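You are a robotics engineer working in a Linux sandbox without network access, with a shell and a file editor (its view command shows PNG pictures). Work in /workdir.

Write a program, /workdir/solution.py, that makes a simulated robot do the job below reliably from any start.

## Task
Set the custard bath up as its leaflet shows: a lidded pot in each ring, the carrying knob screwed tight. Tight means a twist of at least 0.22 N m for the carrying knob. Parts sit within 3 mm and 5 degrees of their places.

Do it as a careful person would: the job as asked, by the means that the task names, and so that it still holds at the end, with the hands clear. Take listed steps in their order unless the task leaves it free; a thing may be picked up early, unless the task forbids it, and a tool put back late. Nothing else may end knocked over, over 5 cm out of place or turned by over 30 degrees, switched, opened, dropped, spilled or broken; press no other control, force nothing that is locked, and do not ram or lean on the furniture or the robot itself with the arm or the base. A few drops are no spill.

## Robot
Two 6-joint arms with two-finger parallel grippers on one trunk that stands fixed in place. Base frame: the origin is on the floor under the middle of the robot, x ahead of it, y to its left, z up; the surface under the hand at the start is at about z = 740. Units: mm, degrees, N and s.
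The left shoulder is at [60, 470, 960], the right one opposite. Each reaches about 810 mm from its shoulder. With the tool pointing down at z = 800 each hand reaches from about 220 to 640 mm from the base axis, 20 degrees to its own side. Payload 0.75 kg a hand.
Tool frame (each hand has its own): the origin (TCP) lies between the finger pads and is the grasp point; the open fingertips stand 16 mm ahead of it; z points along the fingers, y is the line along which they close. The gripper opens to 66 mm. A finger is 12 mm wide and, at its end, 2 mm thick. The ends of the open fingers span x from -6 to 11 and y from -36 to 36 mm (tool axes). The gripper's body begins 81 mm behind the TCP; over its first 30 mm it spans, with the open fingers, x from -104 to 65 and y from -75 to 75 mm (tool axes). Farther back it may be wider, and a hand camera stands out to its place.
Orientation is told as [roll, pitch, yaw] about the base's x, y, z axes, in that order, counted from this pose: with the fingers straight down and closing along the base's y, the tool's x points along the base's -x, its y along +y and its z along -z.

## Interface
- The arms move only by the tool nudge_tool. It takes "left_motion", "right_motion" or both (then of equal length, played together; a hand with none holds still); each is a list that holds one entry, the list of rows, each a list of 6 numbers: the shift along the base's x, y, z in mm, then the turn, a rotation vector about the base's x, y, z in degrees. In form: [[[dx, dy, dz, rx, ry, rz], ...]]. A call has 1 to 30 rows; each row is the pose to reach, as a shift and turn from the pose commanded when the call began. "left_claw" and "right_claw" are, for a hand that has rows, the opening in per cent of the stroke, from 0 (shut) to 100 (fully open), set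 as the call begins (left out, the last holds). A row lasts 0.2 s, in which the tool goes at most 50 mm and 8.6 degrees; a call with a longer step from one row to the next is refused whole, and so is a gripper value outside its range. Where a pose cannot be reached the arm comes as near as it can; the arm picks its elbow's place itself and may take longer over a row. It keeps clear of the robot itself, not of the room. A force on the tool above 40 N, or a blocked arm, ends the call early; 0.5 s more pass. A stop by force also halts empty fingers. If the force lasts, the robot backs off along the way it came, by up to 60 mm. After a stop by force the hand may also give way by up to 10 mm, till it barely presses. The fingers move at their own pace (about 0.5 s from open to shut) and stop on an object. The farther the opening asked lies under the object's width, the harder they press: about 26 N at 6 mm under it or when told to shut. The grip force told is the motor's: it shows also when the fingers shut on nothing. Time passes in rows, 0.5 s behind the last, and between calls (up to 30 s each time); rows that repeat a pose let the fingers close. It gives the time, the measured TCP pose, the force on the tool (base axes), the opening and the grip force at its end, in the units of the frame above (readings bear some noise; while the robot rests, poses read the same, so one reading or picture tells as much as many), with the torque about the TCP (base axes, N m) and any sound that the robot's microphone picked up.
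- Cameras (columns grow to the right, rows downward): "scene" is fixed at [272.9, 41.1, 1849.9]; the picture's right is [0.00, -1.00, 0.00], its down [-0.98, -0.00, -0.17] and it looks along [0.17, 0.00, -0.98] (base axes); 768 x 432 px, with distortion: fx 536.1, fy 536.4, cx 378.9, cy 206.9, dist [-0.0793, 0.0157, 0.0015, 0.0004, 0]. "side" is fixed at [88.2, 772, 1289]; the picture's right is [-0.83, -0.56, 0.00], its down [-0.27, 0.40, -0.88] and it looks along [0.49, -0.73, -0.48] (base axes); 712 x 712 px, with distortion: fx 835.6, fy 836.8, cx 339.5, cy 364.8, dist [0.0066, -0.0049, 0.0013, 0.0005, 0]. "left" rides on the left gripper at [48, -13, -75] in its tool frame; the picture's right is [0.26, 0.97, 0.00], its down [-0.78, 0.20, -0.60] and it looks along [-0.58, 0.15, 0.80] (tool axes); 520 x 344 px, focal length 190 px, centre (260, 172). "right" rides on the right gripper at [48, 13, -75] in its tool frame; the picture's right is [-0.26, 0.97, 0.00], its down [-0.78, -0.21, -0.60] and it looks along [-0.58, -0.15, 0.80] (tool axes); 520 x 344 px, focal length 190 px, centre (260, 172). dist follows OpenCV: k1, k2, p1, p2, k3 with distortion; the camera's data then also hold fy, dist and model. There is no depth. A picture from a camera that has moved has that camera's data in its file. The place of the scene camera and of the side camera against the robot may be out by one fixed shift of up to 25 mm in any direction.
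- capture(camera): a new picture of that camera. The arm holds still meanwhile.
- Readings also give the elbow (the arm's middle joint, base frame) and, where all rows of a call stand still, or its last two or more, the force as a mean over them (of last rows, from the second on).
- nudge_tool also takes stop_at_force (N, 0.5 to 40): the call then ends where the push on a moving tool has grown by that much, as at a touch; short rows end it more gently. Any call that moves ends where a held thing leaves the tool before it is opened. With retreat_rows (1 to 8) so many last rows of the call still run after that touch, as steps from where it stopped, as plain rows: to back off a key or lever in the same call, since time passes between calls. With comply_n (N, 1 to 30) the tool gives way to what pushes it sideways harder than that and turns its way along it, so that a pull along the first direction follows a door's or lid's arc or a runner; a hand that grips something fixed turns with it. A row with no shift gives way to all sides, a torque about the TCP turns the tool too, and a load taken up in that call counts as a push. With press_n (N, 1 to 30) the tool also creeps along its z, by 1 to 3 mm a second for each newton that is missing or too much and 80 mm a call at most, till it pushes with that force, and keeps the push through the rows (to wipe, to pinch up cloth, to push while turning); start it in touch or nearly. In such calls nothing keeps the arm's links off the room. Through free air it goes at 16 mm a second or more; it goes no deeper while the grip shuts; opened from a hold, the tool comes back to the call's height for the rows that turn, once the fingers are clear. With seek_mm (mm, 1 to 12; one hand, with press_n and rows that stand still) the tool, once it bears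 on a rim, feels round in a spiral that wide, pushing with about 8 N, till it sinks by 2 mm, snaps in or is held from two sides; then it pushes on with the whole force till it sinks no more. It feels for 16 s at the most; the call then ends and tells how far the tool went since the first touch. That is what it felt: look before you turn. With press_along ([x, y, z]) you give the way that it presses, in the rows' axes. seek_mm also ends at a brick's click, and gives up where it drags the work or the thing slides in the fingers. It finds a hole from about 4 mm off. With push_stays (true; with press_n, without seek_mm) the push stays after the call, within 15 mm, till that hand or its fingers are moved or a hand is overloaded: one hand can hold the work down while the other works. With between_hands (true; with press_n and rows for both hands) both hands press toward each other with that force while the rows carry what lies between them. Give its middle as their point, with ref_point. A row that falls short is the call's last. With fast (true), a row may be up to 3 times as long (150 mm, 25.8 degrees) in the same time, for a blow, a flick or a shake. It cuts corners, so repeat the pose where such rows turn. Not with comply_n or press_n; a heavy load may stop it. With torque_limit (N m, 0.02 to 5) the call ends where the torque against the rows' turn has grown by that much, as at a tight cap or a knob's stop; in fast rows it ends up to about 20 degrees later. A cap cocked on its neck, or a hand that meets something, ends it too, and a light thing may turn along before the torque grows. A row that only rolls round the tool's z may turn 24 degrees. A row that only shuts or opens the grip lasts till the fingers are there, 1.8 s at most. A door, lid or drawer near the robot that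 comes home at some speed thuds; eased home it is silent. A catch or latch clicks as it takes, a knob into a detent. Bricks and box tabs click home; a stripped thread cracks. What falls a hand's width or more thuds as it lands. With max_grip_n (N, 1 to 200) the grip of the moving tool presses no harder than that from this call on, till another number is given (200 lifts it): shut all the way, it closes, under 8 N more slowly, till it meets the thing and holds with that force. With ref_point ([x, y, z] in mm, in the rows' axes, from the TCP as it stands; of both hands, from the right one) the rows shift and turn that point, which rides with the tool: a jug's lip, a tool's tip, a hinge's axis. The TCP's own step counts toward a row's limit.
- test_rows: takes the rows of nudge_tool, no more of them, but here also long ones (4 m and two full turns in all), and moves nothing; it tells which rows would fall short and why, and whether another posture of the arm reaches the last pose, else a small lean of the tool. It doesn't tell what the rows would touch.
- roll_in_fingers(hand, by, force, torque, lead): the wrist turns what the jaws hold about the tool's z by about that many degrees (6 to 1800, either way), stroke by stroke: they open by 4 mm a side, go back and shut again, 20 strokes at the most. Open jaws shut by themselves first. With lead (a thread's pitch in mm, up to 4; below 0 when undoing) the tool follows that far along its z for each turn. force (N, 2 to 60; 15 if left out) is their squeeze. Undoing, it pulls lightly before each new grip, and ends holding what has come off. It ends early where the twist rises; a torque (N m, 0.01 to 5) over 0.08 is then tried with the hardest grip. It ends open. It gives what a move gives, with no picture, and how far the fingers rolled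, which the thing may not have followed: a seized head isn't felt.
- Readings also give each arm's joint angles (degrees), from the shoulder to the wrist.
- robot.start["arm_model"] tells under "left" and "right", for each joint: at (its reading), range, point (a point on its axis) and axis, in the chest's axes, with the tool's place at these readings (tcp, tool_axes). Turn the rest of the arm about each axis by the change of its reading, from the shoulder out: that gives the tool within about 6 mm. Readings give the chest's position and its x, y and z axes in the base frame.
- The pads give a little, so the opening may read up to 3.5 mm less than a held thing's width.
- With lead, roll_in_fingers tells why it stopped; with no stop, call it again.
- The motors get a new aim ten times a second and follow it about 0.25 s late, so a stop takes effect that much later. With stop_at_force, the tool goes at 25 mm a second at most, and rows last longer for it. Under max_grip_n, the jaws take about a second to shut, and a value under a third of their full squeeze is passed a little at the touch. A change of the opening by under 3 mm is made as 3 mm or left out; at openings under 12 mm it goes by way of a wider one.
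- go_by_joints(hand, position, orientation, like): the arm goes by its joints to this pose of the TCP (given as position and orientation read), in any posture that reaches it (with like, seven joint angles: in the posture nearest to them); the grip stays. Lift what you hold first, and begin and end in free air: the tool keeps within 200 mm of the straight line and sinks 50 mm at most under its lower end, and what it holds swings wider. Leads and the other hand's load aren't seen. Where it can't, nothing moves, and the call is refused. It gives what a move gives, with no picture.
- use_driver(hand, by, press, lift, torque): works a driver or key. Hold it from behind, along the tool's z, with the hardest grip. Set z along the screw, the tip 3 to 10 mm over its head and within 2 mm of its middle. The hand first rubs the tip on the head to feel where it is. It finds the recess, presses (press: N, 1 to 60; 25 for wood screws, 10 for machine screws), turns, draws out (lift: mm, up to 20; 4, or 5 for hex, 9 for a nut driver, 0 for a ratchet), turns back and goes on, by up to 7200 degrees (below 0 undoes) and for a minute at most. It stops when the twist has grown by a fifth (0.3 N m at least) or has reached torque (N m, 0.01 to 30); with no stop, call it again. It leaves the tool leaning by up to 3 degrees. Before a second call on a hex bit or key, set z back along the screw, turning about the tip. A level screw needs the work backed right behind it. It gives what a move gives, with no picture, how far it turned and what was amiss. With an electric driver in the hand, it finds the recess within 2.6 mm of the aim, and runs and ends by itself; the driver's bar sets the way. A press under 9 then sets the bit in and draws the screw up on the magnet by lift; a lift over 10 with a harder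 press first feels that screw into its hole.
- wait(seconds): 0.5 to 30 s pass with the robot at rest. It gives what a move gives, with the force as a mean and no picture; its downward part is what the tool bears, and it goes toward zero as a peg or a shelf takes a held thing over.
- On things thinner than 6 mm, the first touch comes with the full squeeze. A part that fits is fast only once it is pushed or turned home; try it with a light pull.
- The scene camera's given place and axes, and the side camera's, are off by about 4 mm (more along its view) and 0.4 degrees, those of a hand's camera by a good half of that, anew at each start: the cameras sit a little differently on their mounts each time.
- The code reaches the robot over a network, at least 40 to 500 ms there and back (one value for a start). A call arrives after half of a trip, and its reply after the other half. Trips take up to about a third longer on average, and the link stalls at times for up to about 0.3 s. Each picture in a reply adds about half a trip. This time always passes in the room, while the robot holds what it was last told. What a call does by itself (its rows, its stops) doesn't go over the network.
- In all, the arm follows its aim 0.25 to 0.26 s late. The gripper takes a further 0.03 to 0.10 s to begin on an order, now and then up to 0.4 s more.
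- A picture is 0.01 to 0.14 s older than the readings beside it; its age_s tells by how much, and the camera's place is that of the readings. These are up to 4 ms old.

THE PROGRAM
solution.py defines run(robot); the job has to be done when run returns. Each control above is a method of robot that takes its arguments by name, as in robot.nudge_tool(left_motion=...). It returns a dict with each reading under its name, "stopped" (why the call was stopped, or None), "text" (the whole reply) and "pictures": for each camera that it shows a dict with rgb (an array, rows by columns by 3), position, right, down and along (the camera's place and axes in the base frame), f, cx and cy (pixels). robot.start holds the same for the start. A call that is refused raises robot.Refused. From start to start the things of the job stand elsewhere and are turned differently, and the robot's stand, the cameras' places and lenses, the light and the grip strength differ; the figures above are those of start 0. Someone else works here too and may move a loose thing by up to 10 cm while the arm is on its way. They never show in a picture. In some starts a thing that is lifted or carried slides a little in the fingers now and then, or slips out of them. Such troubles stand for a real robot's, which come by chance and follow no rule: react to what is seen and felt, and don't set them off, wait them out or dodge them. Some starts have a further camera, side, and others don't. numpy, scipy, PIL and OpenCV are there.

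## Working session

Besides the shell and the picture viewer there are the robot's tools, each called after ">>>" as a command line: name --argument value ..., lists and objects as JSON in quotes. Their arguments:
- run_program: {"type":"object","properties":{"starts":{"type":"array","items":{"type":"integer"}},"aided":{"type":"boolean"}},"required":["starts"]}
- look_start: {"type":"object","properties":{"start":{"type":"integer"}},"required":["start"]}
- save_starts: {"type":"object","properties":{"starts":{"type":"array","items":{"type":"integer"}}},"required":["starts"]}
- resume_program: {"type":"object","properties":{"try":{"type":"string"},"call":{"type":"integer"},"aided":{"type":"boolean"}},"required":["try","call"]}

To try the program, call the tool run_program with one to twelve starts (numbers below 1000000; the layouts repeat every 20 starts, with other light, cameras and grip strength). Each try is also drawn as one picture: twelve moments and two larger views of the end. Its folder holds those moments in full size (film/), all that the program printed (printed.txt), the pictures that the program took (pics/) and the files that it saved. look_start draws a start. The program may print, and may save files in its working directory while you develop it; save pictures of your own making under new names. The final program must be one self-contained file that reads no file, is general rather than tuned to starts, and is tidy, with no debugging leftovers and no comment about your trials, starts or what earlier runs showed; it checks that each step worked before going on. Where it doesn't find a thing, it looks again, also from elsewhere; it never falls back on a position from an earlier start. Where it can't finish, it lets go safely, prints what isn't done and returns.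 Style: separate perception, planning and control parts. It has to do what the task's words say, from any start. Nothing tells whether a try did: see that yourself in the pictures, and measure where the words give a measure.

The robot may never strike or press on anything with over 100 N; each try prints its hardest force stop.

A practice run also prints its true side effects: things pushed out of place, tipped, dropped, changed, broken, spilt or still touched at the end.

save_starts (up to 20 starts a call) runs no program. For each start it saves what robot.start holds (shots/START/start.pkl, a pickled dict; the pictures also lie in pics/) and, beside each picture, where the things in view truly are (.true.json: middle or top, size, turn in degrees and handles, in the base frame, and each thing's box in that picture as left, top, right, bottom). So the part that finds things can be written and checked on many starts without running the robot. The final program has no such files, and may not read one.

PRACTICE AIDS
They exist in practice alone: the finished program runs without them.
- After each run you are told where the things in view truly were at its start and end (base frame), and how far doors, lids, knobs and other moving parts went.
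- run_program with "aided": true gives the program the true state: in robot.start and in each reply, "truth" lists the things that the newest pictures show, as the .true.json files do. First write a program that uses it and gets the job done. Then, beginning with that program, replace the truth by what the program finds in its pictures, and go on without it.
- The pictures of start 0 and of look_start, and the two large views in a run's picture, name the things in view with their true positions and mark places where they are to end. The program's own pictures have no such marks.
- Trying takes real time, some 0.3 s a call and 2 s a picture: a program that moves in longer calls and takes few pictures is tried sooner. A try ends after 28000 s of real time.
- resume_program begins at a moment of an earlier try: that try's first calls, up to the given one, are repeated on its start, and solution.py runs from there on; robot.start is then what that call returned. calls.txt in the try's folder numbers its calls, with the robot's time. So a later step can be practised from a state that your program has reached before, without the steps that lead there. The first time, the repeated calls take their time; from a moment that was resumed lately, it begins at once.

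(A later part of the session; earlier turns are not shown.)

```bash
cd /workdir; cat src/00_head.py src/10_geometry.py src/15_parts.py
```

```text
"""Sets the custard bath up: trivet, sleeve, ring holder and knob on the pan's post, then four lidded pots.

The parts of this file are geometry, perception, planning, control and the job's steps.
Lengths are in mm and angles in radians, in the robot's base frame unless another frame is named.
"""
import itertools
from contextlib import suppress
from dataclasses import dataclass, replace
from functools import partial

import cv2
import numpy as np
from scipy.spatial.transform import Rotation
# ======================================================================================================
# Geometry: poses, the arms and the shapes of the parts
# ======================================================================================================

DEG = np.pi / 180
UP = np.array([0., 0., 1.])
HANDS = ('left', 'right')
SIDE = {'left': 1, 'right': -1}
SHOULDER = {hand: np.array([60., 470. * SIDE[hand], 960.]) for hand in HANDS}
UPPER_ARM, ELBOW_CRANK = np.hypot(300, 59.55), np.arctan2(59.55, 300)
FOREARM, HAND_LENGTH = 300., 199.74
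JOINT_LOW = np.array([-175, -104, 2, -175, -105, -175]) * DEG
JOINT_HIGH = np.array([175, 70, 178, 175, 126, 175]) * DEG
JOINT_LEVERS = np.array([550, 450, 400, 250, 250, 250])
FINGERS_DOWN = np.diag([-1., 1., -1.])
FULL_OPENING = 66.
PAD = np.array([3., 0., 9.])        # the middle of the fingers' ends, in the tool frame
TABLE_Z, BOARD_Z = 740., 750.
SLIGHT_TILT = 5 * DEG


def norm(v):
    return np.linalg.norm(v, axis=-1)


def unit(v):
    return v / (norm(v)[..., None] + 1e-12)


def wrap(angle, period=2 * np.pi):
    return (angle + period / 2) % period - period / 2


def bearing(v):
    return np.arctan2(v[1], v[0])


def heading(angle):
    return np.array([np.cos(angle), np.sin(angle), 0.])


def skew(v):
    return np.array([[0, -v[2], v[1]], [v[2], 0, -v[0]], [-v[1], v[0], 0]])


def turn(vector):
    """The rotation matrix of a rotation vector."""
    angle, k = np.linalg.norm(vector) + 1e-12, skew(vector)
    return np.eye(3) + np.sin(angle) / angle * k + (1 - np.cos(angle)) / angle ** 2 * k @ k


def turn_of(matrix):
    return Rotation.from_matrix(matrix).as_rotvec()


def turn_y(angle):
    c, s = np.cos(angle), np.sin(angle)
    return np.array([[c, 0, s], [0, 1, 0], [-s, 0, c]])


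def turn_z(angle):
    c, s = np.cos(angle), np.sin(angle)
    return np.array([[c, -s, 0], [s, c, 0], [0, 0, 1]])


class Pose:
    """A position p and axes R. `a @ b` chains two poses, `a(points)` takes points out of a's frame."""

    def __init__(self, p=(0, 0, 0), R=np.eye(3)):
        self.p, self.R = np.array(p, float), R

    def __matmul__(self, other):
        return Pose(self.p + self.R @ other.p, self.R @ other.R)

    def __call__(self, points):
        return np.asarray(points) @ self.R.T + self.p

    @property
    def inverse(self):
        return Pose(-self.R.T @ self.p, self.R.T)

    @property
    def yaw(self):
        return np.arctan2(self.R[1, 0] - self.R[0, 1], self.R[0, 0] + self.R[1, 1])

    @property
    def tilt(self):
        return np.arccos(np.clip(self.R[2, 2], -1, 1))

    def shifted(self, shift):
        return Pose(self.p + shift, self.R)

    def upright(self):
        return Pose(self.p, turn_z(self.yaw))

    def stance(self):
        """This pose without its turn about its own z; a slight tilt is left out too."""
        return Pose(self.p, turn(unit(np.cross(UP, self.R[:, 2])) * self.tilt * (self.tilt > SLIGHT_TILT)))

    def moved(self, step):
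        """This pose after a step: a shift and a turn about its own origin, both in the outer axes."""
        return Pose(self.p + step[:3], turn(step[3:]) @ self.R)

    def step_to(self, other):
        return np.r_[other.p - self.p, turn_of(other.R @ self.R.T)]


def poses_between(start, end, length, angle):
    step = start.step_to(end)
    count = int(max(norm(step[:3]) / length, norm(step[3:]) / angle)) + 1
    return [start.moved(step * (i + 1) / count) for i in range(count)]


def eased(count):
    """Shares from 0 (left out) to 1 that begin and end gently."""
    return (1 - np.cos(np.arange(1, count + 1) / count * np.pi)) / 2


def carry_step(axes, lever):
    """Maps a step given in `axes` to the step, in outer axes, of a point that rides along at `lever`."""
    return np.block([[axes, -skew(lever) @ axes], [np.zeros((3, 3)), axes]])


def arm_chain(hand, q):
    """The tool's pose at joint angles q, with a point on each joint's axis and that axis."""
    waist = turn_z(q[0])
    elbow = SHOULDER[hand] + waist @ turn_y(q[1] + ELBOW_CRANK)[:, 2] * UPPER_ARM
    forearm = waist @ turn_y(q[1] + q[2]) @ turn_z(q[3])
    wrist = elbow + forearm[:, 2] * FOREARM
    axes = forearm @ turn_y(q[4]) @ turn_z(q[5])
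    return (Pose(wrist + axes[:, 2] * HAND_LENGTH, axes),
            np.array([SHOULDER[hand], SHOULDER[hand], elbow, wrist, wrist, wrist]),
            np.array([UP, waist[:, 1], waist[:, 1], forearm[:, 2], forearm[:, 1], axes[:, 2]]))


def tool_at(hand, q):
    return arm_chain(hand, q)[0]


def arm_jacobian(hand, q):
    tool, points, axes = arm_chain(hand, q)
    return np.c_[np.cross(axes, tool.p - points), axes].T


def wrist_vector(hand, tool):
    return tool.p - tool.R[:, 2] * HAND_LENGTH - SHOULDER[hand]


def joints_for(hand, tool):
    """Joint angles for a tool pose, elbow up; the arm is simply stretched if the pose is too far away."""
    wrist = wrist_vector(hand, tool)
    span = min(norm(wrist), UPPER_ARM + FOREARM - 1e-3)
    lift = np.arccos((UPPER_ARM ** 2 + span ** 2 - FOREARM ** 2) / (2 * UPPER_ARM * span))
    inner = np.arccos((UPPER_ARM ** 2 + FOREARM ** 2 - span ** 2) / (2 * UPPER_ARM * FOREARM))
    shoulder = np.arctan2(norm(wrist[:2]), wrist[2]) - lift - ELBOW_CRANK
    elbow = np.pi - inner + ELBOW_CRANK
    rest = (turn_z(bearing(wrist)) @ turn_y(shoulder + elbow)).T @ tool.R
    return np.array([bearing(wrist), shoulder, elbow, bearing(rest[:, 2]),
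                     np.arccos(np.clip(rest[2, 2], -1, 1)), np.arctan2(rest[2, 1], -rest[2, 0])])


def weight_torques(hand, q):
    """How hard the arm's own weight pulls on each joint, in rough units of about one."""
    tool, points, axes = arm_chain(hand, q)
    pull = np.cross(tool.R[:, 2], -UP)
    elbow = np.sin(q[1] + q[2]) + .3 * pull @ axes[1]
    return np.array([0, 1.4 * np.sin(q[1] + ELBOW_CRANK) + elbow, elbow, pull @ axes[3], pull @ axes[4], 0])


def tool_axes(azimuth, lean, camera_ahead=False):
    """Fingers pointing down and leaning towards `azimuth`, closing across that direction."""
    return turn_z(azimuth) @ turn_y(-lean) @ FINGERS_DOWN @ turn_z(np.pi * camera_ahead)


def section(corners, lobes=0, depth=0.):
    """A cross-section of radius one, round or with lobes."""
    a = np.arange(corners) * 2 * np.pi / corners
    return np.c_[np.cos(a), np.sin(a)] * (1 - depth * np.sin(lobes * a / 2) ** 2)[:, None]


SQUARE = np.array([[1., 1.], [-1., 1.], [-1., -1.], [1., -1.]])


def sweep(cross_section, profile, place=Pose()):
    """A surface through scaled cross-sections.

    The profile runs from the foot outward, up and inward. Each of its points is (radius, z) and may add
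    the material from there on; such a point is also a line that shows where it is no outline.
    """
    grid = place([np.c_[cross_section * point[0], np.full(len(cross_section), point[1])] for point in profile])
    materials = list(itertools.accumulate((point[2:] for point in profile), lambda old, new: new or old))
    return grid, [m[0] for m in materials[:-1]], [point[2:] not in ((), ('anything',)) for point in profile]


def rod(start, end, radius, material):
    along = np.subtract(end, start)
    z = unit(along)
    x = unit(np.cross(UP, z))
    return sweep(section(16), [(radius, 0, material), (radius, norm(along))], Pose(start, np.c_[x, np.cross(z, x), z]))


class Mesh:
    """Flat four-cornered faces, and the edges between them."""

    def __init__(self, *sweeps):
        faces, materials, edges, neighbours, marked = [], [], [], [], []
        for grid, row_materials, row_marks in sweeps:
            first, count = len(faces), grid.shape[1]
            for i, j in itertools.product(range(len(grid) - 1), range(count)):
                k, face = (j + 1) % count, first + i * count + j
                faces.append([grid[i, j], grid[i, k], grid[i + 1, k], grid[i + 1, j]])
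                materials.append(row_materials[i])
                edges.append([grid[i, k], grid[i + 1, k]])
                neighbours.append([face, first + i * count + k])
                marked.append(False)
                if i:
                    edges.append([grid[i, j], grid[i, k]])
                    neighbours.append([face, face - count])
                    marked.append(row_marks[i])
        self.faces, self.materials = np.array(faces), np.array(materials)
        self.edges, self.neighbours, self.marked = np.array(edges), np.array(neighbours), np.array(marked)
        self.centres = self.faces.mean(1)
        self.areas = np.cross(self.faces[:, 2] - self.faces[:, 0], self.faces[:, 3] - self.faces[:, 1]) / 2
        self.middle = (self.faces.min((0, 1)) + self.faces.max((0, 1))) / 2
        self.extent = norm(self.faces - self.middle).max()
        self.corners = np.unique(self.faces[::2, ::3].reshape(-1, 3), axis=0)

    def resting(self, axes):
        """The pose with these axes in which the mesh rests on the level zero, with its middle over the origin."""
        return Pose(-np.r_[axes[:2] @ self.middle, (self.corners @ axes[2]).min()], axes)

    def facing(self, eye):
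        return ((eye - self.centres) * self.areas).sum(1) > 0

    def outline(self, eye):
        """Numbers of the edges that show as lines from `eye`, unless something lies before them."""
        first, second = self.facing(eye)[self.neighbours].T
        return np.flatnonzero((first != second) | (self.marked & first))

    def hides(self, eye, points):
        """Which of the points lie behind this mesh as seen from `eye`."""
        rays = points - eye
        hidden = norm(np.cross(unit(rays), self.middle - eye)) < self.extent
        if hidden.any():
            front = self.facing(eye)
            corners = self.faces[front] - eye
            walls = np.cross(corners, np.roll(corners, -1, axis=1))
            normals = unit(self.areas[front])
            behind = (normals @ rays[hidden].T) < (normals * corners[:, 0]).sum(1)[:, None] - .2
            hidden[hidden] = (behind & (walls @ rays[hidden].T <= 0).all(1)).any(0)
        return hidden
POST_TOP, WALL_RADIUS = 123.5, 102.
RING_CENTRES = [np.array([41. * x, 41. * y, 0.]) for x in (1, -1) for y in (1, -1)]


def pan_mesh(inside, *more):
    bowl = sweep(section(96), [(99, 0, 'blue'), (105.7, 39.8, 'black'), (104.4, 42), (102.5, 39.8, 'cream'), *inside])
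    bends = np.array([(103, -28.3, 33.1), (127.7, -21.1, 36), (127.7, 21.1, 36), (103, 28.3, 33.1)])
    handles = [rod(a * (s, s, 1), b * (s, s, 1), 4.2, 'blue') for s in (1, -1) for a, b in zip(bends, bends[1:])]
    return Mesh(bowl, *more, *handles)


def empty_pan_mesh():
    post = sweep(SQUARE, [(6, 4, 'steel'), (6, 107.9, 'steel'), (4.2, 112.3), (0, 112.3)])
    stud = sweep(section(16), [(3.9, 112.3, 'steel'), (3.9, 121.7), (3, POST_TOP, 'steel'), (0, POST_TOP)])
    return pan_mesh([(96, 8), (90, 4), (7, 4)], post, stud)


def post_end_mesh():
    """The post as it shows from above, through the trivet's bore."""
    return Mesh(sweep(SQUARE, [(5.6, 90, 'steel'), (5.6, 107.9), (0, 108)]),
                sweep(section(16), [(3.3, 122.5, 'steel'), (3.3, POST_TOP), (0, POST_TOP)]))


def trivet_mesh():
    plate = sweep(section(96), [(13.5, 9, 'steel'), (91, 9), (91, 9.7), (13.5, 9.7)])
    hub = sweep(section(32), [(13.5, 9.7, 'steel'), (13.5, 27, 'steel'), (8.87, 27, 'black'), (8.87, 2.7), (14, 0)])
    return Mesh(plate, hub)


def sleeve_mesh():
    return Mesh(sweep(section(32), [(11, 0, 'red'), (14.4, 0), (14.4, 14), (13.8, 15), (9.96, 15, 'red'),
                                    (8.9, 1.8), (11, 0)]))


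def holder_mesh():
    ring = [(28.5, 2.5, 'steel'), (33.7, 2.5), (33.7, 3), (28.5, 3), (28.5, 2.5), (33.7, 2.5)]
    tube = sweep(SQUARE, [(10.5, 3, 'steel'), (10.5, 66, 'steel'), (6.2, 66, 'black'), (6.2, 0)])
    return Mesh(tube, *(sweep(section(40), ring, Pose(centre)) for centre in RING_CENTRES))


def knob_mesh():
    boss = sweep(section(24), [(0, 0, 'black'), (9.8, 0), (11, 15)])
    head = sweep(section(48, 8, .095), [(0, 15, 'black'), (18.75, 15), (18.75, 26.3), (10, 26.3)])
    top = sweep(section(32), [(17, 26.3, 'black'), (16.25, 29), (0, 29)])
    return Mesh(boss, head, top)


def pot_mesh():
    return Mesh(sweep(section(48), [(0, 0, 'clay'), (21, 0), (25.35, 8), (26, 18), (25.25, 58, 'white'),
                                    (23.15, 58, 'white'), (23.15, 46, 'custard'), (0, 46)]))


def lid_mesh():
    return Mesh(sweep(section(48), [(0, 0, 'white'), (21, 0), (22, 7.3), (26.6, 7.3), (26.6, 8.6),
                                    (6.7, 16.7, 'clay'), (8.3, 28), (6.7, 30), (0, 30)]))


@dataclass(frozen=True, eq=False)
class Kind:
    """What is known of a sort of part. Its frame stands in the middle of its foot, z up."""
    name: str
    mesh: Mesh
    radius: float
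    grip_height: float
    grip_width: float       # as the gripper reads it
    columns: tuple          # its room, as tubes (x, y, inner radius, outer radius, top); the first one is gripped
    period: float = 0.      # the turn after which it looks the same again; 0 if it is round


PAN = Kind('pan', empty_pan_mesh(), 106, 33, 4.3, ((0, 0, 98, 106, 42), (0, 0, 0, 8.5, 110), (0, 0, 0, 4, POST_TOP),
                                                  (108, 0, 0, 33, 41), (-108, 0, 0, 33, 41)), np.pi)
TRIVET = Kind('trivet', trivet_mesh(), 91, 21, 26.4, ((0, 0, 0, 14, 27), (0, 0, 0, 91, 10)))
SLEEVE = Kind('sleeve', sleeve_mesh(), 14.5, 11, 27.3, ((0, 0, 0, 14.5, 15),))
HOLDER = Kind('holder', holder_mesh(), 92, 52, 20.5, ((0, 0, 0, 15, 66), (0, 0, 0, 28, 3),
                                                      *((x, y, 28.5, 34, 3) for x, y, _ in RING_CENTRES)), np.pi / 2)
KNOB = Kind('knob', knob_mesh(), 19, 20, 36.3, ((0, 0, 0, 19, 29),), np.pi / 4)
POT = Kind('pot', pot_mesh(), 26, 47, 51, ((0, 0, 0, 26, 58),))
LID = Kind('lid', lid_mesh(), 27, 25, 15.4, ((0, 0, 0, 9, 30), (0, 0, 0, 27, 12)))
LID_BY_ITS_RIM = replace(LID, grip_height=8, grip_width=51.5)
STOCK = {PAN: 1, TRIVET: 1, LID: 4, SLEEVE: 1, POT: 4, KNOB: 1, HOLDER: 1}
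POST_END = post_end_mesh()
PAN_WITH_ANYTHING = pan_mesh([(100, 27), (99, 27, 'anything'), (0, 27)])
```

```bash
cd /workdir; cat src/40_planning.py
```

```text
# ======================================================================================================
# Planning: grips, postures and paths
# ======================================================================================================

LONGEST_REACH = 584.                # from shoulder to wrist; nearer to full stretch the force reading runs wild
CLEAR_Z = 905.                      # a tool this high is above everything
WORK_SPOT = np.array([345., -55., TABLE_Z])     # here the right hand reaches all of the pan, and the left its post
HOVER = 18.                         # how high a part arrives above its first touch
STAND_OFF = 9.                      # how far from the pan's wall the fingers come down before they push it
RELEASE_GAP = 14.                   # by how much the fingers open to let go
ROLL_PAD = np.array([0., 0., 6.])   # where the pads cross the axis of the wrist's roll
LENS = np.array([48., 13., -75.])
CAMERA_AXES = np.array([(-.26, .97, 0), (-.78, -.21, -.6), (-.58, -.15, .8)])
# The right hand's gripper body, bracket and camera in its tool frame; the left hand is its mirror image.
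BODY_POINTS = np.array(
    [(x, y, z) for x in (-27, 0, 24) for y in range(-75, 76, 15) for z in (-81, -111)]
    + [(x, y, z) for x, z in ((-104, -96), (-85, -103), (-60, -112), (-120, -130)) for y in (-24, 0, 24)]
    + [LENS + (x, y, z) @ CAMERA_AXES for x in (-9, 0, 9) for y in (-9, 9) for z in (1, -17)], float)
FINGER_OUTLINE = np.array([np.add(tip, np.subtract(root, tip) * share) for share in np.linspace(0, 1, 8)
                           for tip, root in (((8.4, 1, 16), (26, 6, -51)), ((8.4, 2, 16), (22, 25, -43)),
                                             ((-1.7, 1, 16), (-27, 7, -58)), ((-1.7, 2, 16), (-22, 25, -43)))])


class Trouble(Exception):
    """A step didn't work out."""


class Unseen(Trouble):
    def __init__(self, part):
        super().__init__(f'the {part.kind.name} is not where it should be')
        self.part = part


def rest_joints(hand):
    return joints_for(hand, Pose(SHOULDER[hand] + (200, 0, -10), FINGERS_DOWN))


def body_outline(hand):
    return BODY_POINTS * (1, -SIDE[hand], 1)


def sight_line(hand):
    return np.linspace(PAD, LENS * (1, -SIDE[hand], 1), 7)


def finger_outline(opening):
    return np.concatenate([finger_points(FINGER_OUTLINE, side, opening) for side in (1, -1)])


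def foot_outline(kind):
    return np.array([heading(a) * r for r in np.linspace(kind.radius, 0, int(kind.radius / 15) + 2)
                     for a in np.linspace(0, 2 * np.pi, int(r / 2) + 2)])


def approach_opening(kind):
    return min(kind.grip_width + 22, FULL_OPENING)


def tubes_round(kind, pose):
    """The room that a part takes, as upright tubes (x, y, top, inner radius, outer radius)."""
    if pose.tilt < 2 * SLIGHT_TILT:
        return [np.r_[pose((x, y, top)), inner, outer] for x, y, inner, outer, top in kind.columns]
    corners, middle = pose(kind.mesh.corners), pose(kind.mesh.middle)[:2]
    return [np.r_[middle, corners[:, 2].max(), 0, norm(corners[:, :2] - middle).max()]]


class Obstacles:
    """The room that some parts take."""

    def __init__(self, kinds_and_poses):
        self.tubes = np.array([tube for pair in kinds_and_poses for tube in tubes_round(*pair)]).reshape(-1, 5)

    @classmethod
    def of(cls, estimate, but=()):
        return cls([(part.kind, estimate.pose(part)) for part in estimate.known if part not in but])

    def _offsets(self, points):
        """For each point and tube: how far beside it and how far above it the point lies."""
        away = norm(points[:, None, :2] - self.tubes[:, :2])
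        return np.maximum(away - self.tubes[:, 4], self.tubes[:, 3] - away), points[:, 2:] - self.tubes[:, 2]

    def gap(self, points):
        return np.maximum(*self._offsets(points)).min(initial=100)

    def lift_needed(self, points, beside, above):
        aside, height = self._offsets(points)
        return np.where(aside < beside, above - height, -np.inf).max(initial=-np.inf)


def room_gap(points):
    """How far points stay from the table, the robot's own stand and the leaflet at the back."""
    x, _, z = points.T
    return np.min([z - TABLE_Z, np.maximum(x - 180, z - 835), 705 + .4 * (z - TABLE_Z) - x])


def excess(amount, scale):
    return (max(amount, 0) / scale) ** 2


def posture_cost(hand, tool):
    joints, reach = joints_for(hand, tool), norm(wrist_vector(hand, tool))
    margin = np.minimum(joints - JOINT_LOW, JOINT_HIGH - joints).min()
    if reach > LONGEST_REACH or margin < 10 * DEG or joints[4] < 18 * DEG:
        return np.inf
    return (excess(reach - 545, 24) ** 2 + excess(25 * DEG - margin, 15 * DEG) + excess(35 * DEG - joints[4], 12 * DEG)
            + (joints[3] / (70 * DEG)) ** 2 + .02 * joints[5] ** 2)


def crowding_cost(gap):
    return np.inf if gap < 2 else excess(16 - gap, 6)


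def possible(choices):
    return [choice for choice in choices if choice[0] < np.inf]


def cheapest(choices, complaint='there is no way to go on'):
    """Of choices that each begin with their cost, the rest of the best."""
    cost, *rest = min(choices, key=lambda choice: choice[0], default=[np.inf])
    if cost == np.inf:
        raise Trouble(complaint)
    return rest if len(rest) > 1 else rest[0]


@dataclass(frozen=True)
class Hold:
    """A part in a hand; `grip` is the part's pose in the tool frame."""
    hand: str
    kind: Kind
    grip: Pose

    @classmethod
    def leaning(cls, hand, kind, lean, camera_ahead, pad=PAD):
        """The hold in which the fingers lean towards the part's x and `pad` lies on the part's axis."""
        axes = tool_axes(0, lean, camera_ahead)
        return cls(hand, kind, Pose(UP * kind.grip_height - axes @ pad, axes).inverse)

    def tool(self, stance, yaw):
        """The tool's pose when the part has this stance and is turned by `yaw` about its own z."""
        return stance @ Pose(R=turn_z(yaw)) @ self.grip.inverse

    def cost(self, tool, obstacles, rise, opening):
        """How awkward it is to hold the part with the tool there, and to take it up and down by `rise`."""
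        slant = abs(tool.R[2, 1])
        if slant > .4 or posture_cost(self.hand, tool) == np.inf:
            return np.inf
        cost = (posture_cost(self.hand, tool) + posture_cost(self.hand, tool.shifted(UP * rise))) / 2 + 20 * slant ** 2
        pose, body, outline = tool @ self.grip, tool(body_outline(self.hand)), finger_outline(opening)
        tips, roots = tool(outline[outline[:, 2] > -15]), tool(outline[outline[:, 2] <= -15])
        if tool(outline)[:, 2].min() < pose(self.kind.mesh.corners)[:, 2].min() + 1:
            return np.inf
        if self.kind in (POT, LID):
            cost += excess(25 - obstacles.gap(tool(sight_line(self.hand)[3:])), 12)
        gaps = (obstacles.gap(np.r_[body, roots]), room_gap(np.r_[body, roots]), Obstacles([(self.kind, pose)]).gap(body))
        return cost + crowding_cost(min(gaps)) + crowding_cost(obstacles.gap(tips + UP * 6))

    def best_yaw(self, pose, obstacles, rise, opening):
        """The least cost for a part at a pose, and its yaw; any yaw will do unless the part is square."""
        yaws = pose.yaw + np.arange(4) * np.pi / 2 if self.kind is HOLDER else np.arange(0, 360, 10) * DEG
        return min((self.cost(self.tool(pose.stance(), yaw), obstacles, rise, opening), yaw) for yaw in yaws)

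    def taking(self, pose, obstacles):
        lift = max(obstacles.lift_needed(pose(foot_outline(self.kind)), 0, 18), 50)
        return self.best_yaw(pose, obstacles, lift, approach_opening(self.kind))

    def setting(self, pose, obstacles, rise):
        return self.best_yaw(pose, obstacles, rise, self.kind.grip_width + RELEASE_GAP)


def leaning_holds(kind, leans):
    return [(Hold.leaning(hand, kind, lean * DEG, ahead), lean, ahead)
            for hand in HANDS for lean in leans for ahead in (False, True) if lean or not ahead]


def seating_holds(kind):
    """The holds in which a part can be seated, each with a cost. A lean lets the camera look through a bore."""
    if kind is KNOB:
        return [(rolling_hold(hand), 0) for hand in HANDS]
    best_lean, best_side = (20, True) if kind in (TRIVET, SLEEVE) else (0, False)
    weight = 8 if kind is TRIVET else 1
    return [(hold, weight * ((lean - best_lean) ** 2 / 400 + .5 * (side != best_side)))
            for hold, lean, side in leaning_holds(kind, range(0, 46, 5))]


def rolling_hold(hand):
    """The hold in which the wrist's roll turns the knob about its own axis."""
    return Hold.leaning(hand, KNOB, 0, False, ROLL_PAD)


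def seating_choices(kind, start, end, rise, obstacles):
    """Cost, hold and yaw of each way to take a part at `start` so that it can be let down by `rise` to `end`."""
    choices = []
    for hold, cost in seating_holds(kind):
        taking, yaw = hold.taking(start, obstacles)
        if taking < np.inf:
            choices.append((cost + taking + hold.setting(end, obstacles, rise)[0], hold, yaw))
    return possible(choices)


def easiest_seating(kind, end, rise, obstacles):
    """The least cost at which such a part can be let down by `rise` to `end`, and the hand that does it."""
    return min((cost + hold.setting(end, obstacles, rise)[0], hold.hand) for hold, cost in seating_holds(kind))


def resting_spots(kind, near, obstacles, roughness, taker):
    """For each hand, the cost and place of some bare spots at which it can put a part aside for `taker` or itself."""
    spots = {}
    for hand in HANDS:
        choices = []
        for x, y in itertools.product(range(280, 581, 20), range(-470, 471, 20)):
            place = np.array([x, y, TABLE_Z])
            reaches = norm((place - [SHOULDER[hand], SHOULDER[taker or hand]])[:, :2])
            room = obstacles.gap(place[None]) - kind.radius
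            if 290 < reaches.min() and reaches.max() < 660 and room > 12:
                choices.append((20 * roughness(place, kind.radius + 20) + np.mean((reaches - 410) ** 2) / 100 ** 2
                                + excess(70 - room, 25) + norm(place - near) / 200, place))
        spots[hand] = sorted(choices, key=lambda choice: choice[0])[:3]
    return spots


def landings(hold, spots, obstacles):
    """Cost and tool pose of ways to put a held part down on the table: upright if possible, else on its side."""
    axis, choices = hold.grip.R[:, 2], []
    side = {KNOB: 65, LID: 45}.get(hold.kind, 45 if hold.kind is LID_BY_ITS_RIM else 90)
    for tilt in (0, 10, -10, 20, -20, side, -side):
        lean = wrap(np.arctan2(-axis[0], -axis[2]) + tilt * DEG)
        for azimuth in np.arange(0, 360, 20) * DEG if abs(lean) < 76 * DEG else []:
            resting = hold.kind.mesh.resting(tool_axes(azimuth, lean) @ hold.grip.R)
            for spot_cost, spot in spots[hold.hand]:
                tool = resting.shifted(spot) @ hold.grip.inverse
                along_arm = resting.R[:, 2] @ unit((spot - SHOULDER[hold.hand]) * (1, 1, 0))
                cost = hold.cost(tool, obstacles, 40, hold.kind.grip_width + RELEASE_GAP)
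                choices.append((cost + abs(tilt) / 3 + 5 * along_arm ** 2 + spot_cost, tool))
        if any(cost < spots[hold.hand][0][0] + 3 for cost, _ in choices):
            break
    return choices


def regrasp_choices(kind, pose, spots, obstacles):
    """Cost, hold and yaw of each way to take a part so as to put it aside."""
    choices = []
    for grasped in [kind] + [LID_BY_ITS_RIM] * (kind is LID):
        leans = {LID: range(0, 71, 10), LID_BY_ITS_RIM: range(60, 181, 10)}.get(grasped, range(0, 181, 10))
        for hold, lean, _ in leaning_holds(grasped, [lean for lean in leans if abs(lean - pose.tilt / DEG) < 70]):
            taking, yaw = hold.taking(pose, obstacles)
            if taking < np.inf:
                landing = min((cost for cost, _ in landings(hold, spots, obstacles)), default=np.inf)
                choices.append((taking + landing + lean / 40, hold, yaw))
    return possible(choices)


def viewing_tools(hands, place, distance, obstacles):
    """A hand and two poses of its tool, from which its camera sees a place from different sides."""
    choices = []
    for hand, lean, azimuth in itertools.product(hands, range(-50, 31, 10), range(0, 360, 15)):
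        axes = tool_axes(azimuth * DEG, lean * DEG)
        tool = Pose(place - axes @ (30 - distance / 4, 0, distance), axes)
        points = tool(np.r_[body_outline(hand), finger_outline(FULL_OPENING)])
        ray = unit(place - tool(LENS))
        choices.append((posture_cost(hand, tool) + crowding_cost(min(obstacles.gap(points) - 15, room_gap(points)))
                        + (norm(ray[:2]) / .5) ** 4, hand, tool, ray))
    hand, first, first_ray = cheapest(choices, 'no hand gets a view')
    return hand, [first, cheapest([(cost + excess(.7 - norm(ray - first_ray), .15), tool)
                                   for cost, other, tool, ray in choices if other == hand])]


def sliding_cost(hold, yaw, start, end, opening, obstacles):
    """The cost of a hold in which the pan slides; the obstacles include its contents, and count at the start."""
    return (hold.cost(hold.tool(Pose(start), yaw), obstacles, 50, opening)
            + hold.cost(hold.tool(Pose(end), yaw), Obstacles([]), 50, opening))


def choose_rim_grip(start, end, obstacles):
    """The hold and yaw in which to pinch the pan's wall, so that a finger draws it from `start` to `end`."""
    inward, choices = unit(start - end), []
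    for hand, lean, ahead, quarter in itertools.product(HANDS, range(0, 51, 5), (False, True), (1, -1)):
        yaw = bearing(inward) + quarter * np.pi / 2
        side = tool_axes(yaw, 0, ahead)[:, 1] @ inward
        hold = Hold.leaning(hand, PAN, lean * DEG, ahead, PAD + (0, side * WALL_RADIUS, 0))
        cost = sliding_cost(hold, yaw, start, end, approach_opening(PAN), obstacles)
        choices.append((cost + (lean / 30) ** 2, hold, yaw))
    return cheapest(choices, 'no hand can draw the pan near')


def choose_push(start, end, obstacles):
    """The hold and yaw in which both open fingers lie against the pan's wall and push it from `start` to `end`."""
    yaw, choices = bearing(end - start), []
    for hand, lean in itertools.product(HANDS, np.arange(-10, 21, 5) * DEG):
        hold = Hold.leaning(hand, PAN, lean, True, PAD + PAN.radius * tool_axes(0, lean, True)[0])
        cost = sliding_cost(hold, yaw, start - STAND_OFF * heading(yaw), end, FULL_OPENING, obstacles)
        choices.append((cost, hold, yaw))
    return cheapest(choices, 'no hand can push the pan')


def headroom(hand, tool):
    """How far a tool can go straight up."""
    wrist = wrist_vector(hand, tool)
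    return max(np.sqrt(max((LONGEST_REACH + 6) ** 2 - norm(wrist[:2]) ** 2, 0)) - wrist[2], 0)


def raised(hand, joints, z):
    """The posture with the shoulder turned back until the tool is at least that high."""
    joints = joints.copy()
    while tool_at(hand, joints).p[2] < z:
        joints[1] -= .25 * DEG
    return joints


def travel_postures(hand, start, end, obstacles):
    """Postures by which an empty hand gets from one posture to another, over everything on the table."""
    points = np.r_[body_outline(hand), finger_outline(FULL_OPENING), finger_outline(25)]
    for z in range(860, 1060, 20):
        first, last = raised(hand, start, z), raised(hand, end, z)
        swept = np.concatenate([tool_at(hand, first + (last - first) * s)(points) for s in np.linspace(0, 1, 25)])
        if obstacles.gap(swept) > 24 and room_gap(swept) > 10:
            break
    return [first, last, end]


def search_postures(hand):
    """Postures from which a hand's camera sees its half of the table."""
    return [joints_for(hand, Pose(SHOULDER[hand] + reach * heading(-SIDE[hand] * angle * DEG) - 10 * UP,
                                  tool_axes(-SIDE[hand] * angle * DEG, 20 * DEG)))
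            for reach, angle in ((380, 10), (540, 10), (540, 40), (380, 45))]


def is_smooth(hand, tools):
    """Whether an arm can pass through these poses without stretching out, flipping its wrist or meeting a limit."""
    joints = np.array([joints_for(hand, tool) for tool in tools])
    return (abs(np.diff(joints, axis=0)).max() < 30 * DEG and (abs(joints) < JOINT_HIGH[5] - 4 * DEG).all()
            and (joints < JOINT_HIGH).all() and max(norm(wrist_vector(hand, t)) for t in tools) < LONGEST_REACH + 8)


def carry_path(hold, start, end, obstacles):
    """The poses by which a tool that holds a part gets from one pose to another, no higher than it has to go."""
    body = body_outline(hold.hand)
    points = np.r_[hold.grip(np.r_[foot_outline(hold.kind), hold.kind.mesh.corners[::3]]),
                   body, finger_outline(hold.kind.grip_width)]
    way = (end.p - start.p) * (1, 1, 0)
    aside = np.cross(UP, unit(way))
    least_spin = wrap(bearing(end.R[:, 1]) - bearing(start.R[:, 1]))
    pitch = turn_of(turn_z(-least_spin) @ end.R @ start.R.T)
    choices = []
    for extra, bow, late in itertools.product((0, 1, -1), (0, 50, -50, 100, -100), (1, 3)):
        spin = least_spin + extra * 2 * np.pi
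        count = max((norm(way) + late * abs(bow)) / 14, max(abs(spin), late * norm(pitch)) / (6 * DEG))
        stations = [Pose(start.p + way * s + aside * bow * np.sin(np.pi * s ** late),
                         turn_z(spin * s) @ turn(pitch * s ** late) @ start.R) for s in np.linspace(0, 1, int(count) + 3)]
        margins = [8 + min(norm((pose.p - start.p)[:2]), norm((pose.p - end.p)[:2]), 48) / 6 for pose in stations]
        needs = np.array([max(obstacles.lift_needed(pose(points), margin, 15), BOARD_Z + 14 - pose(points)[:, 2].min())
                          for pose, margin in zip(stations, margins)])
        needs[0], needs[-1] = max(needs[0], 0), max(needs[-1], end.p[2] - start.p[2])
        lifts = np.minimum(np.maximum.accumulate(needs), np.maximum.accumulate(needs[::-1])[::-1])
        apart = abs(np.subtract.outer(np.arange(len(lifts)), np.arange(len(lifts))))
        lifts = (lifts - 12 * np.maximum(apart - 1, 0)).max(1)
        tools = [pose.shifted(UP * lift) for pose, lift in zip(stations, lifts)]
        if is_smooth(hold.hand, tools) and all(room_gap(tool(body)) > 0 for tool in tools):
            choices.append((lifts.max() + lifts.mean() + len(tools), tools))
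    return gentle_rows([start] + cheapest(choices, f'there is no way to carry the {hold.kind.name}') + [end])


def gentle_rows(corners):
    """Poses along a path, one a row, in steps that are short at both ends."""
    poses = [pose for a, b in zip(corners, corners[1:]) for pose in poses_between(a, b, 1, .35 * DEG)]
    rows, done = [], 0
    while done < len(poses):
        done += min(4 + done // 2, 2 + (len(poses) - done) // 3, 18)
        rows.append(poses[min(done, len(poses)) - 1])
    return rows


def pan_lane_gap(pan_pose, spot, obstacles):
    """How near the pan comes to anything as it slides to a spot."""
    outline = np.array([(x, y, 0) + heading(a) * outer for x, y, _, outer, _ in PAN.columns
                        for a in np.linspace(0, 2 * np.pi, 40)])
    stations = poses_between(pan_pose, Pose(spot, pan_pose.R), 15, 1)
    return obstacles.gap(np.concatenate([pose(outline) for pose in stations]))


def work_spot(pan_pose, obstacles):
    """A place at or near the work spot that the pan can be slid to."""
    spots = [WORK_SPOT + (0, aside, 0) for aside in range(-20, 61, 10)]
    return min(spots, key=lambda spot: norm(spot - WORK_SPOT) + 6 * max(12 - pan_lane_gap(pan_pose, spot, obstacles), 0))
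```

```bash
cd /workdir; cat src/50_control.py src/55_handling.py
```

```text
# ======================================================================================================
# Control: moving the soft arms to where they should truly be
# ======================================================================================================

READ_SIGNS = {'left': np.array([-1, 1, 1, -1, 1, -1]), 'right': np.ones(6)}
LONGEST_ROW, WIDEST_ROW, WIDEST_ROLL = 49., 8.4 * DEG, 23.5 * DEG
# How far each joint stays behind its aim: by friction, and for each unit of the arm's weight by sag and more friction.
FRICTION = np.array([.11, .39, .22, .09, .15, .17]) * DEG
LOAD_SAG = np.array([0, -.59, -.55, -.35, -.4, 0]) * DEG
LOAD_FRICTION = np.array([0, .26, .18, .1, .3, 0]) * DEG


def reading_of(reply, hand):
    axes = Rotation.from_euler('xyz', reply[hand + '_orientation'], degrees=True).as_matrix() @ FINGERS_DOWN
    return Pose(reply[hand + '_position'], axes)


class Rig:
    """The link to the robot. Every reply passes through here and keeps the estimate up to date."""

    def __init__(self, robot, estimate):
        self.robot, self.estimate = robot, estimate
        self._note(robot.start)

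    def _note(self, reply):
        self.readings = reply
        for hand in HANDS:
            self.estimate.note_reading(hand, joints_for(hand, reading_of(reply, hand)), reply[hand + '_gripper_width'])

    def call(self, name, **arguments):
        self._note(getattr(self.robot, name)(**arguments))
        return self.readings


class Arm:
    """One arm. A joint sags under the arm's weight and stops short by its friction, so each aim leads by both."""

    def __init__(self, rig, hand):
        self.rig, self.estimate, self.hand = rig, rig.estimate, hand
        self.aim = reading_of(rig.readings, hand)
        self.friction, self.sag = FRICTION.copy(), np.zeros(6)
        self.grasped = None     # the kind of part that the fingers last shut on

    @property
    def joints(self):
        return self.estimate.joints[self.hand]

    @property
    def tool(self):
        return self.estimate.tool(self.hand)

    @property
    def opening(self):
        return self.estimate.openings[self.hand]

    @property
    def twist(self):
        """The torque, in N m, that resists a roll about the tool's z."""
        return -self.tool.R[:, 2] @ self.rig.readings[self.hand + '_ft_torque']

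    def _lead(self, joints, sense=0):
        """The aim at which the joints come to these readings, if they arrive in this sense."""
        load = weight_torques(self.hand, joints)
        lead = self.sag + LOAD_SAG * load + sense * (self.friction + LOAD_FRICTION * abs(load))
        return np.clip(joints + lead, JOINT_LOW, JOINT_HIGH)

    def start_at(self, joints):
        """Goes to a posture by an absolute order, after which the robot's own aim is known."""
        self.aim = tool_at(self.hand, joints)
        angles = Rotation.from_matrix(self.aim.R @ FINGERS_DOWN).as_euler('xyz', degrees=True)
        self.rig.call('go_by_joints', hand=self.hand, position=self.aim.p.tolist(), orientation=angles.tolist(),
                      like=np.insert(joints * READ_SIGNS[self.hand] / DEG, 2, 0).tolist())

    def send(self, aims, opening=None, **options):
        """Runs through the aims; gives why the robot stopped early, or None."""
        rows = []
        for start, end in zip([self.aim] + aims, aims):
            only_rolls = norm(end.p - start.p) + norm(end.R[:, 2] - start.R[:, 2]) < 1e-6
            rows += poses_between(start, end, LONGEST_ROW, WIDEST_ROLL if only_rolls else WIDEST_ROW)
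        if opening is not None:
            options[self.hand + '_claw'] = float(np.clip(100 * opening / FULL_OPENING, 0, 100))
        for first in range(0, len(rows), 20):
            batch = rows[first:first + 20]
            motion = [(self.aim.step_to(pose) / np.repeat([1, DEG], 3)).tolist() for pose in batch]
            reply = self.rig.call('nudge_tool', **{self.hand + '_motion': [motion]}, **options)
            self.aim = batch[-1]
            if reply['stopped'] or 'out of reach' in reply['text']:
                self.start_at(self._lead(self.joints))
                return reply['stopped'] or 'out of reach'
        return None

    def follow(self, path, free=True, **options):
        """Moves through a path of joint readings and ends with slack joints, which then don't creep.

        A move through free air also improves the figures for sag and friction.
        """
        start, aims, sense = self.joints, [], np.zeros(6)
        for before, joints in zip([start] + path, path):
            sense = np.clip(sense + (joints - before) / (.05 * DEG), -1, 1)
            aims.append(self._lead(joints, sense))
        aims += [aims[-1], self._lead(path[-1])]
        stopped = self.send([tool_at(self.hand, joints) for joints in aims], **options)
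        if free and not stopped:
            short = np.clip(path[-1] - self.joints, -.5 * DEG, .5 * DEG)
            self.sag += .12 * short
            self.friction = np.maximum(self.friction + .07 * short * sense, 0)
        return stopped

    def through(self, poses, **options):
        """Moves the tool through true poses, one a row."""
        return self.follow([self.estimate.joints_to_reach(self.hand, pose) for pose in poses], **options)

    def line(self, goal, pace=12., **options):
        """Moves the tool straight to a true pose, by `pace` mm a row."""
        return self.through(poses_between(self.tool, goal, pace, 5 * DEG), **options)

    def swing(self, joints, pace=30.):
        """Turns all joints evenly to new readings."""
        count = int(np.max(abs(joints - self.joints) * JOINT_LEVERS) / pace) + 2
        return self.follow([self.joints + (joints - self.joints) * share for share in eased(count)])

    def haul(self, goal, strain):
        """Moves a load that drags. `strain` is how far the joints lag under it; gives the new lag."""
        path = [self.estimate.joints_to_reach(self.hand, pose) + strain
                for pose in poses_between(self.tool, goal, 6, 5 * DEG)]
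        self.follow(path, free=False)
        return np.clip(path[-1] - self.joints, -12 * DEG, 12 * DEG)

    def roll(self, angle, pace, **options):
        """Turns the wrist's last joint alone, by `pace` a row."""
        count = int(abs(angle) / pace) + 1
        return self.send([self.aim @ Pose(R=turn_z(angle * (i + 1) / count)) for i in range(count)], **options)

    def slacken(self):
        """Stops pressing on whatever the tool touches."""
        self.send([tool_at(self.hand, self._lead(self.joints))] * 2)

    def set_fingers(self, opening):
        self.send([self.aim] * 4, opening)
@dataclass
class Seat:
    """Where a part belongs: at an offset from another part.

    It has to go down by `depth` from its first touch. It sits right within `play` in height and `slack` sideways.
    """
    base: Part
    offset: np.ndarray
    depth: float
    slack: float
    play: float = 2.5

    def pose(self, estimate):
        return estimate.pose(self.base).upright() @ Pose(self.offset)


class Handler:
    """Takes, carries and sets down parts under the eyes' guidance."""

    def __init__(self, rig, eyes):
        self.eyes, self.estimate = eyes, rig.estimate
        self.arms = {hand: Arm(rig, hand) for hand in HANDS}

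    # -- empty hands

    def rise(self, arm, height):
        height = min(height, headroom(arm.hand, tool_at(arm.hand, arm.joints)))
        if height > 3:
            arm.line(arm.tool.shifted(UP * height), 8 if height < 40 else 16)

    def _swing_over(self, arm, joints):
        self.rise(arm, CLEAR_Z - arm.tool.p[2])
        for posture in travel_postures(arm.hand, arm.joints, joints, Obstacles.of(self.estimate)):
            if abs(posture - arm.joints).max() > 1.5 * DEG and arm.swing(posture):
                raise Trouble(f'the {arm.hand} arm was stopped on its way')

    def park(self, but=None):
        for hand, arm in self.arms.items():
            if arm is not but and abs(arm.joints - rest_joints(hand)).max() > 10 * DEG:
                self._swing_over(arm, rest_joints(hand))

    def travel(self, arm, joints):
        self.park(but=arm)
        self._swing_over(arm, joints)

    def hover_over(self, arm, goal, height):
        """Takes an empty hand to a place above a tool pose."""
        lifted = goal.shifted(UP * min(height, headroom(arm.hand, goal) - 20))
        self.travel(arm, raised(arm.hand, self.estimate.joints_to_reach(arm.hand, lifted), goal.p[2] + height))

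    def viewpoints(self, place, distance, hands=HANDS):
        """Takes an open hand to one view of a place after the other, and yields that hand at each."""
        hand, tools = viewing_tools(hands, place, distance, Obstacles.of(self.estimate))
        arm = self.arms[hand]
        for tool in tools:
            self.travel(arm, self.estimate.joints_to_reach(hand, tool))
            if arm.opening < FULL_OPENING - 4:
                arm.set_fingers(FULL_OPENING)
            yield hand

    def expect(self, arm, *groups):
        """Looks from a hand and insists on seeing each group of parts."""
        for group, seen in zip(groups, self.eyes.look(arm.hand, *groups)):
            if not seen:
                raise Unseen(group[0])

    def reach(self, arm, goal, name):
        """Goes the last way to a tool pose, which nothing should be in."""
        for tolerance in (1.6, 3, 4):
            arm.line(goal, 7)
            miss = norm(arm.tool(PAD) - goal(PAD))
            if not tolerance < miss < 7:
                break
        if miss > tolerance:
            raise Trouble(f'something stops the fingers at the {name}')

    def approach(self, part, hold, yaw, opening, stand_off=0.):
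        """Brings the open fingers into a hold on a resting part, or that far short of it."""
        kind, estimate, arm = hold.kind, self.estimate, self.arms[hold.hand]
        group = estimate.bath if kind is PAN else [part]
        estimate.loosen(group, doubt(3, 0, 0, 2))
        first, (*_, radius, top), middle = estimate.pose(part), kind.columns[0], UP * kind.grip_height
        clear = top - kind.grip_height + radius * np.sin(first.stance().tilt) + 8
        in_part = first.inverse @ hold.tool(first.stance(), yaw)

        def goal(height):
            pose = estimate.pose(part)
            if first.tilt > SLIGHT_TILT:
                tool = pose @ in_part
            else:
                tool = hold.tool(Pose(pose(middle) - middle), yaw + (kind is HOLDER) * wrap(pose.yaw - first.yaw))
            upward = unit(UP - tool.R[:, 1] * tool.R[2, 1])
            return tool.shifted(upward * min(height, headroom(arm.hand, tool)) - stand_off * heading(yaw))

        self.hover_over(arm, goal(0), clear + 60)
        self.eyes.look(arm.hand, group)
        arm.line(goal(clear + 35), opening=opening)
        self.expect(arm, group)
        arm.line(goal(clear + 6))
        self.expect(arm, group)
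        self.reach(arm, goal(0), kind.name)
        return arm

    def pinch(self, arm, kind):
        arm.set_fingers(0)
        if abs(arm.opening - kind.grip_width) > 4:
            arm.set_fingers(approach_opening(kind))
            raise Trouble(f'the fingers missed the {kind.name}')
        arm.grasped = kind

    # -- hands that hold a part

    def grasp(self, arm, part, kind):
        self.pinch(arm, kind)
        pose, across = self.estimate.pose(part), arm.tool.R[:, 1]
        centred = pose.shifted(across * (across @ (arm.tool.p - pose(UP * kind.grip_height))))
        self.estimate.put(part, centred, doubt(1, 1, 1.5, 4 if kind is KNOB else 1.5), hand=arm.hand)

    def holds(self, arm, part):
        """Whether the part is still between the fingers. If not, it counts as fallen."""
        if part.hand and arm.opening < arm.grasped.grip_width - 10:
            self.estimate.note_fall(part)
        return not part.lost

    def _hold(self, arm, part):
        if not self.holds(arm, part):
            raise Trouble(f'the {part.kind.name} slipped out of the fingers')
        return Hold(arm.hand, arm.grasped, self.estimate.grip(part))

    def _check_hold(self, arm, part, *others):
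        self._hold(arm, part)
        self.expect(arm, [part], *others)
        return self._hold(arm, part)

    def take(self, part, hold, yaw):
        arm = self.approach(part, hold, yaw, approach_opening(hold.kind))
        self.grasp(arm, part, hold.kind)
        self.rise(arm, 16)
        self.estimate.note_load(arm.hand, 2)
        self._check_hold(arm, part)
        return arm

    def _carry(self, arm, part, tool):
        for _ in range(3):
            if not arm.through(carry_path(self._hold(arm, part), arm.tool, tool, Obstacles.of(self.estimate, [part]))):
                return
        raise Trouble(f'the {arm.hand} arm was stopped as it carried the {part.kind.name}')

    def bring(self, arm, part, seat):
        """Carries a held part to just above its seat."""
        hold, pose, rise = self._hold(arm, part), seat.pose(self.estimate), seat.depth + HOVER
        yaw = cheapest([hold.setting(pose, Obstacles.of(self.estimate, [part]), rise)],
                       f'the {part.kind.name} cannot be seated as it is held')
        self._carry(arm, part, hold.tool(Pose(pose.p + UP * rise), yaw))

    def _tool_over(self, arm, part, seat, yaw, height):
        """The tool pose in which a held part is at a height over its seat."""
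        pose = seat.pose(self.estimate)
        if part.kind is HOLDER:
            yaw += wrap(pose.yaw - yaw, HOLDER.period)
        return self._hold(arm, part).tool(Pose(pose.p + UP * height), yaw)

    def offset(self, part, seat):
        return self.estimate.pose(part).p - seat.pose(self.estimate).p

    def _line_up(self, arm, part, seat, yaw):
        """Looks and corrects until the held part hangs straight, just above its seat."""
        self._check_hold(arm, part)
        for _ in range(3):
            arm.line(self._tool_over(arm, part, seat, yaw, seat.depth + 5), 6)
            self._check_hold(arm, part, self.estimate.bath)
            if norm(self.offset(part, seat)[:2]) < 1.8 and self.estimate.pose(part).tilt < 2 * DEG:
                return

    def _sink(self, arm, part, seat, yaw):
        """Lets a held part down in short stretches, so that it never presses hard. Gives whether it got home.

        A soft arm that is held up slides outward and the way it leans, so the aim keeps a little to the other side.
        """
        height = seat.depth + 2
        outward = unit((arm.tool.p - SHOULDER[arm.hand]) * (1, 1, 0))
        back = -.4 * outward - 2 * arm.tool.R[:, 2] * (1, 1, 0)
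        while height > 0:
            height -= 9 if height > seat.depth - 30 else 17
            height = height if height > 3 else -2
            arm.line(self._tool_over(arm, part, seat, yaw, height).shifted(back), 5, free=False)
            if self.offset(part, seat)[2] > height + 4.5:
                return False
        return True

    def lower(self, arm, part, seat):
        """Lets a held part down into its seat; where it catches or lands off centre, lifts it and tries again."""
        estimate, yaw = self.estimate, self.estimate.pose(part).yaw
        for tries in range(5):
            self._line_up(arm, part, seat, yaw)
            home = self._sink(arm, part, seat, yaw)
            self._hold(arm, part)
            estimate.note_load(arm.hand)
            estimate.loosen(estimate.bath, doubt(1.5, 0, 0, 1 if home else 3.5))
            estimate.loosen([part], GRIP_SLIDE * (.15 if home else .5), arm.tool @ Pose(PAD))
            self.eyes.look(arm.hand, [part], estimate.bath)
            offset = self.offset(part, seat)
            if home and abs(offset[2]) < seat.play and norm(offset[:2]) < seat.slack * (.75 + .1 * tries):
                return
            self.rise(arm, seat.depth + 14 - offset[2])
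            self._hold(arm, part)
            estimate.loosen([part], GRIP_SLIDE * .5, arm.tool @ Pose(PAD))
        raise Trouble(f'the {part.kind.name} does not go down into its place')

    def release(self, arm, part):
        arm.slacken()
        pose = self.estimate.pose(part)
        pose = pose.upright() if pose.tilt < SLIGHT_TILT else pose
        arm.set_fingers(arm.grasped.grip_width + RELEASE_GAP)
        self.estimate.put(part, pose, doubt(1.2, 1.5, 1.5, 3), self.estimate.riding(arm.hand, pose.p))
        self.estimate.note_load(arm.hand, 2)

    def leave(self, arm, part):
        """Lets go of a part and draws back. Unless it is then seen where it was left, it counts as fallen."""
        self.release(arm, part)
        for _ in range(2):
            self.rise(arm, 30)
            if self.eyes.look(arm.hand, [part], self.estimate.bath)[0]:
                return
            self.estimate.loosen([part], doubt(2, 4, 6, 0))
        self.estimate.note_fall(part)

    def resting_spots(self, part, taker=None):
        obstacles = Obstacles.of(self.estimate, [part])
        return resting_spots(part.kind, self.estimate.pose(part).p, obstacles, self.eyes.overview.roughness, taker)

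    def put_aside(self, arm, part, spots):
        """Puts a held part down at one of the spots, on the table or on a board, whichever it meets there."""
        choices = landings(self._hold(arm, part), spots, Obstacles.of(self.estimate, [part]))
        tool = cheapest(choices, f'there is no place to put the {part.kind.name} down')
        self._carry(arm, part, tool.shifted(UP * 24))
        for height in (BOARD_Z - TABLE_Z - 4, -3):
            arm.line(tool.shifted(UP * height), 5, free=False)
            if arm.tool.p[2] > tool.p[2] + height + 2.2:
                break
        self._hold(arm, part)
        leaning = self.estimate.pose(part).tilt > SLIGHT_TILT
        self.leave(arm, part)
        if leaning:
            self.estimate.note_fall(part)

    def let_down(self, arm, part):
        """Lowers a held part until it rests on whatever is below it, and lets go."""
        goal = arm.tool
        while TABLE_Z < goal.p[2] > arm.tool.p[2] - 3:
            goal = goal.shifted(UP * -7)
            arm.line(goal, 5, free=False)
        self.leave(arm, part)

    # -- the pan

    def slide_pan(self, arm, spot, short):
        """Slides the pan, which the fingers are on, to a spot or so much short of it."""
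        estimate, pan = self.estimate, self.estimate.first(PAN)
        first, strain = arm.tool, np.zeros(6)
        ahead = unit(spot - estimate.pose(pan).p)
        for _ in range(14):
            way = (spot - estimate.pose(pan).p) * (1, 1, 0)
            if way @ ahead < short:
                return
            before, stride = arm.tool(PAD), unit(way) * min(norm(way), 50)
            strain = arm.haul(first.shifted((before - first(PAD)) * (1, 1, 0) + stride), strain)
            estimate.shift(estimate.bath, (arm.tool(PAD) - before) * (1, 1, 0))
            estimate.loosen(estimate.bath, doubt(3, 0, 0, 4), Pose(arm.tool(PAD)))
            estimate.note_load(arm.hand, 2)
            self.expect(arm, estimate.bath)
        raise Trouble('the pan does not slide')

    def leave_pan(self, arm):
        self.estimate.note_load(arm.hand, 3)
        self.estimate.loosen(self.estimate.bath, doubt(2, 0, 0, 2))
        self.rise(arm, 80)
        self.expect(arm, self.estimate.bath)
```

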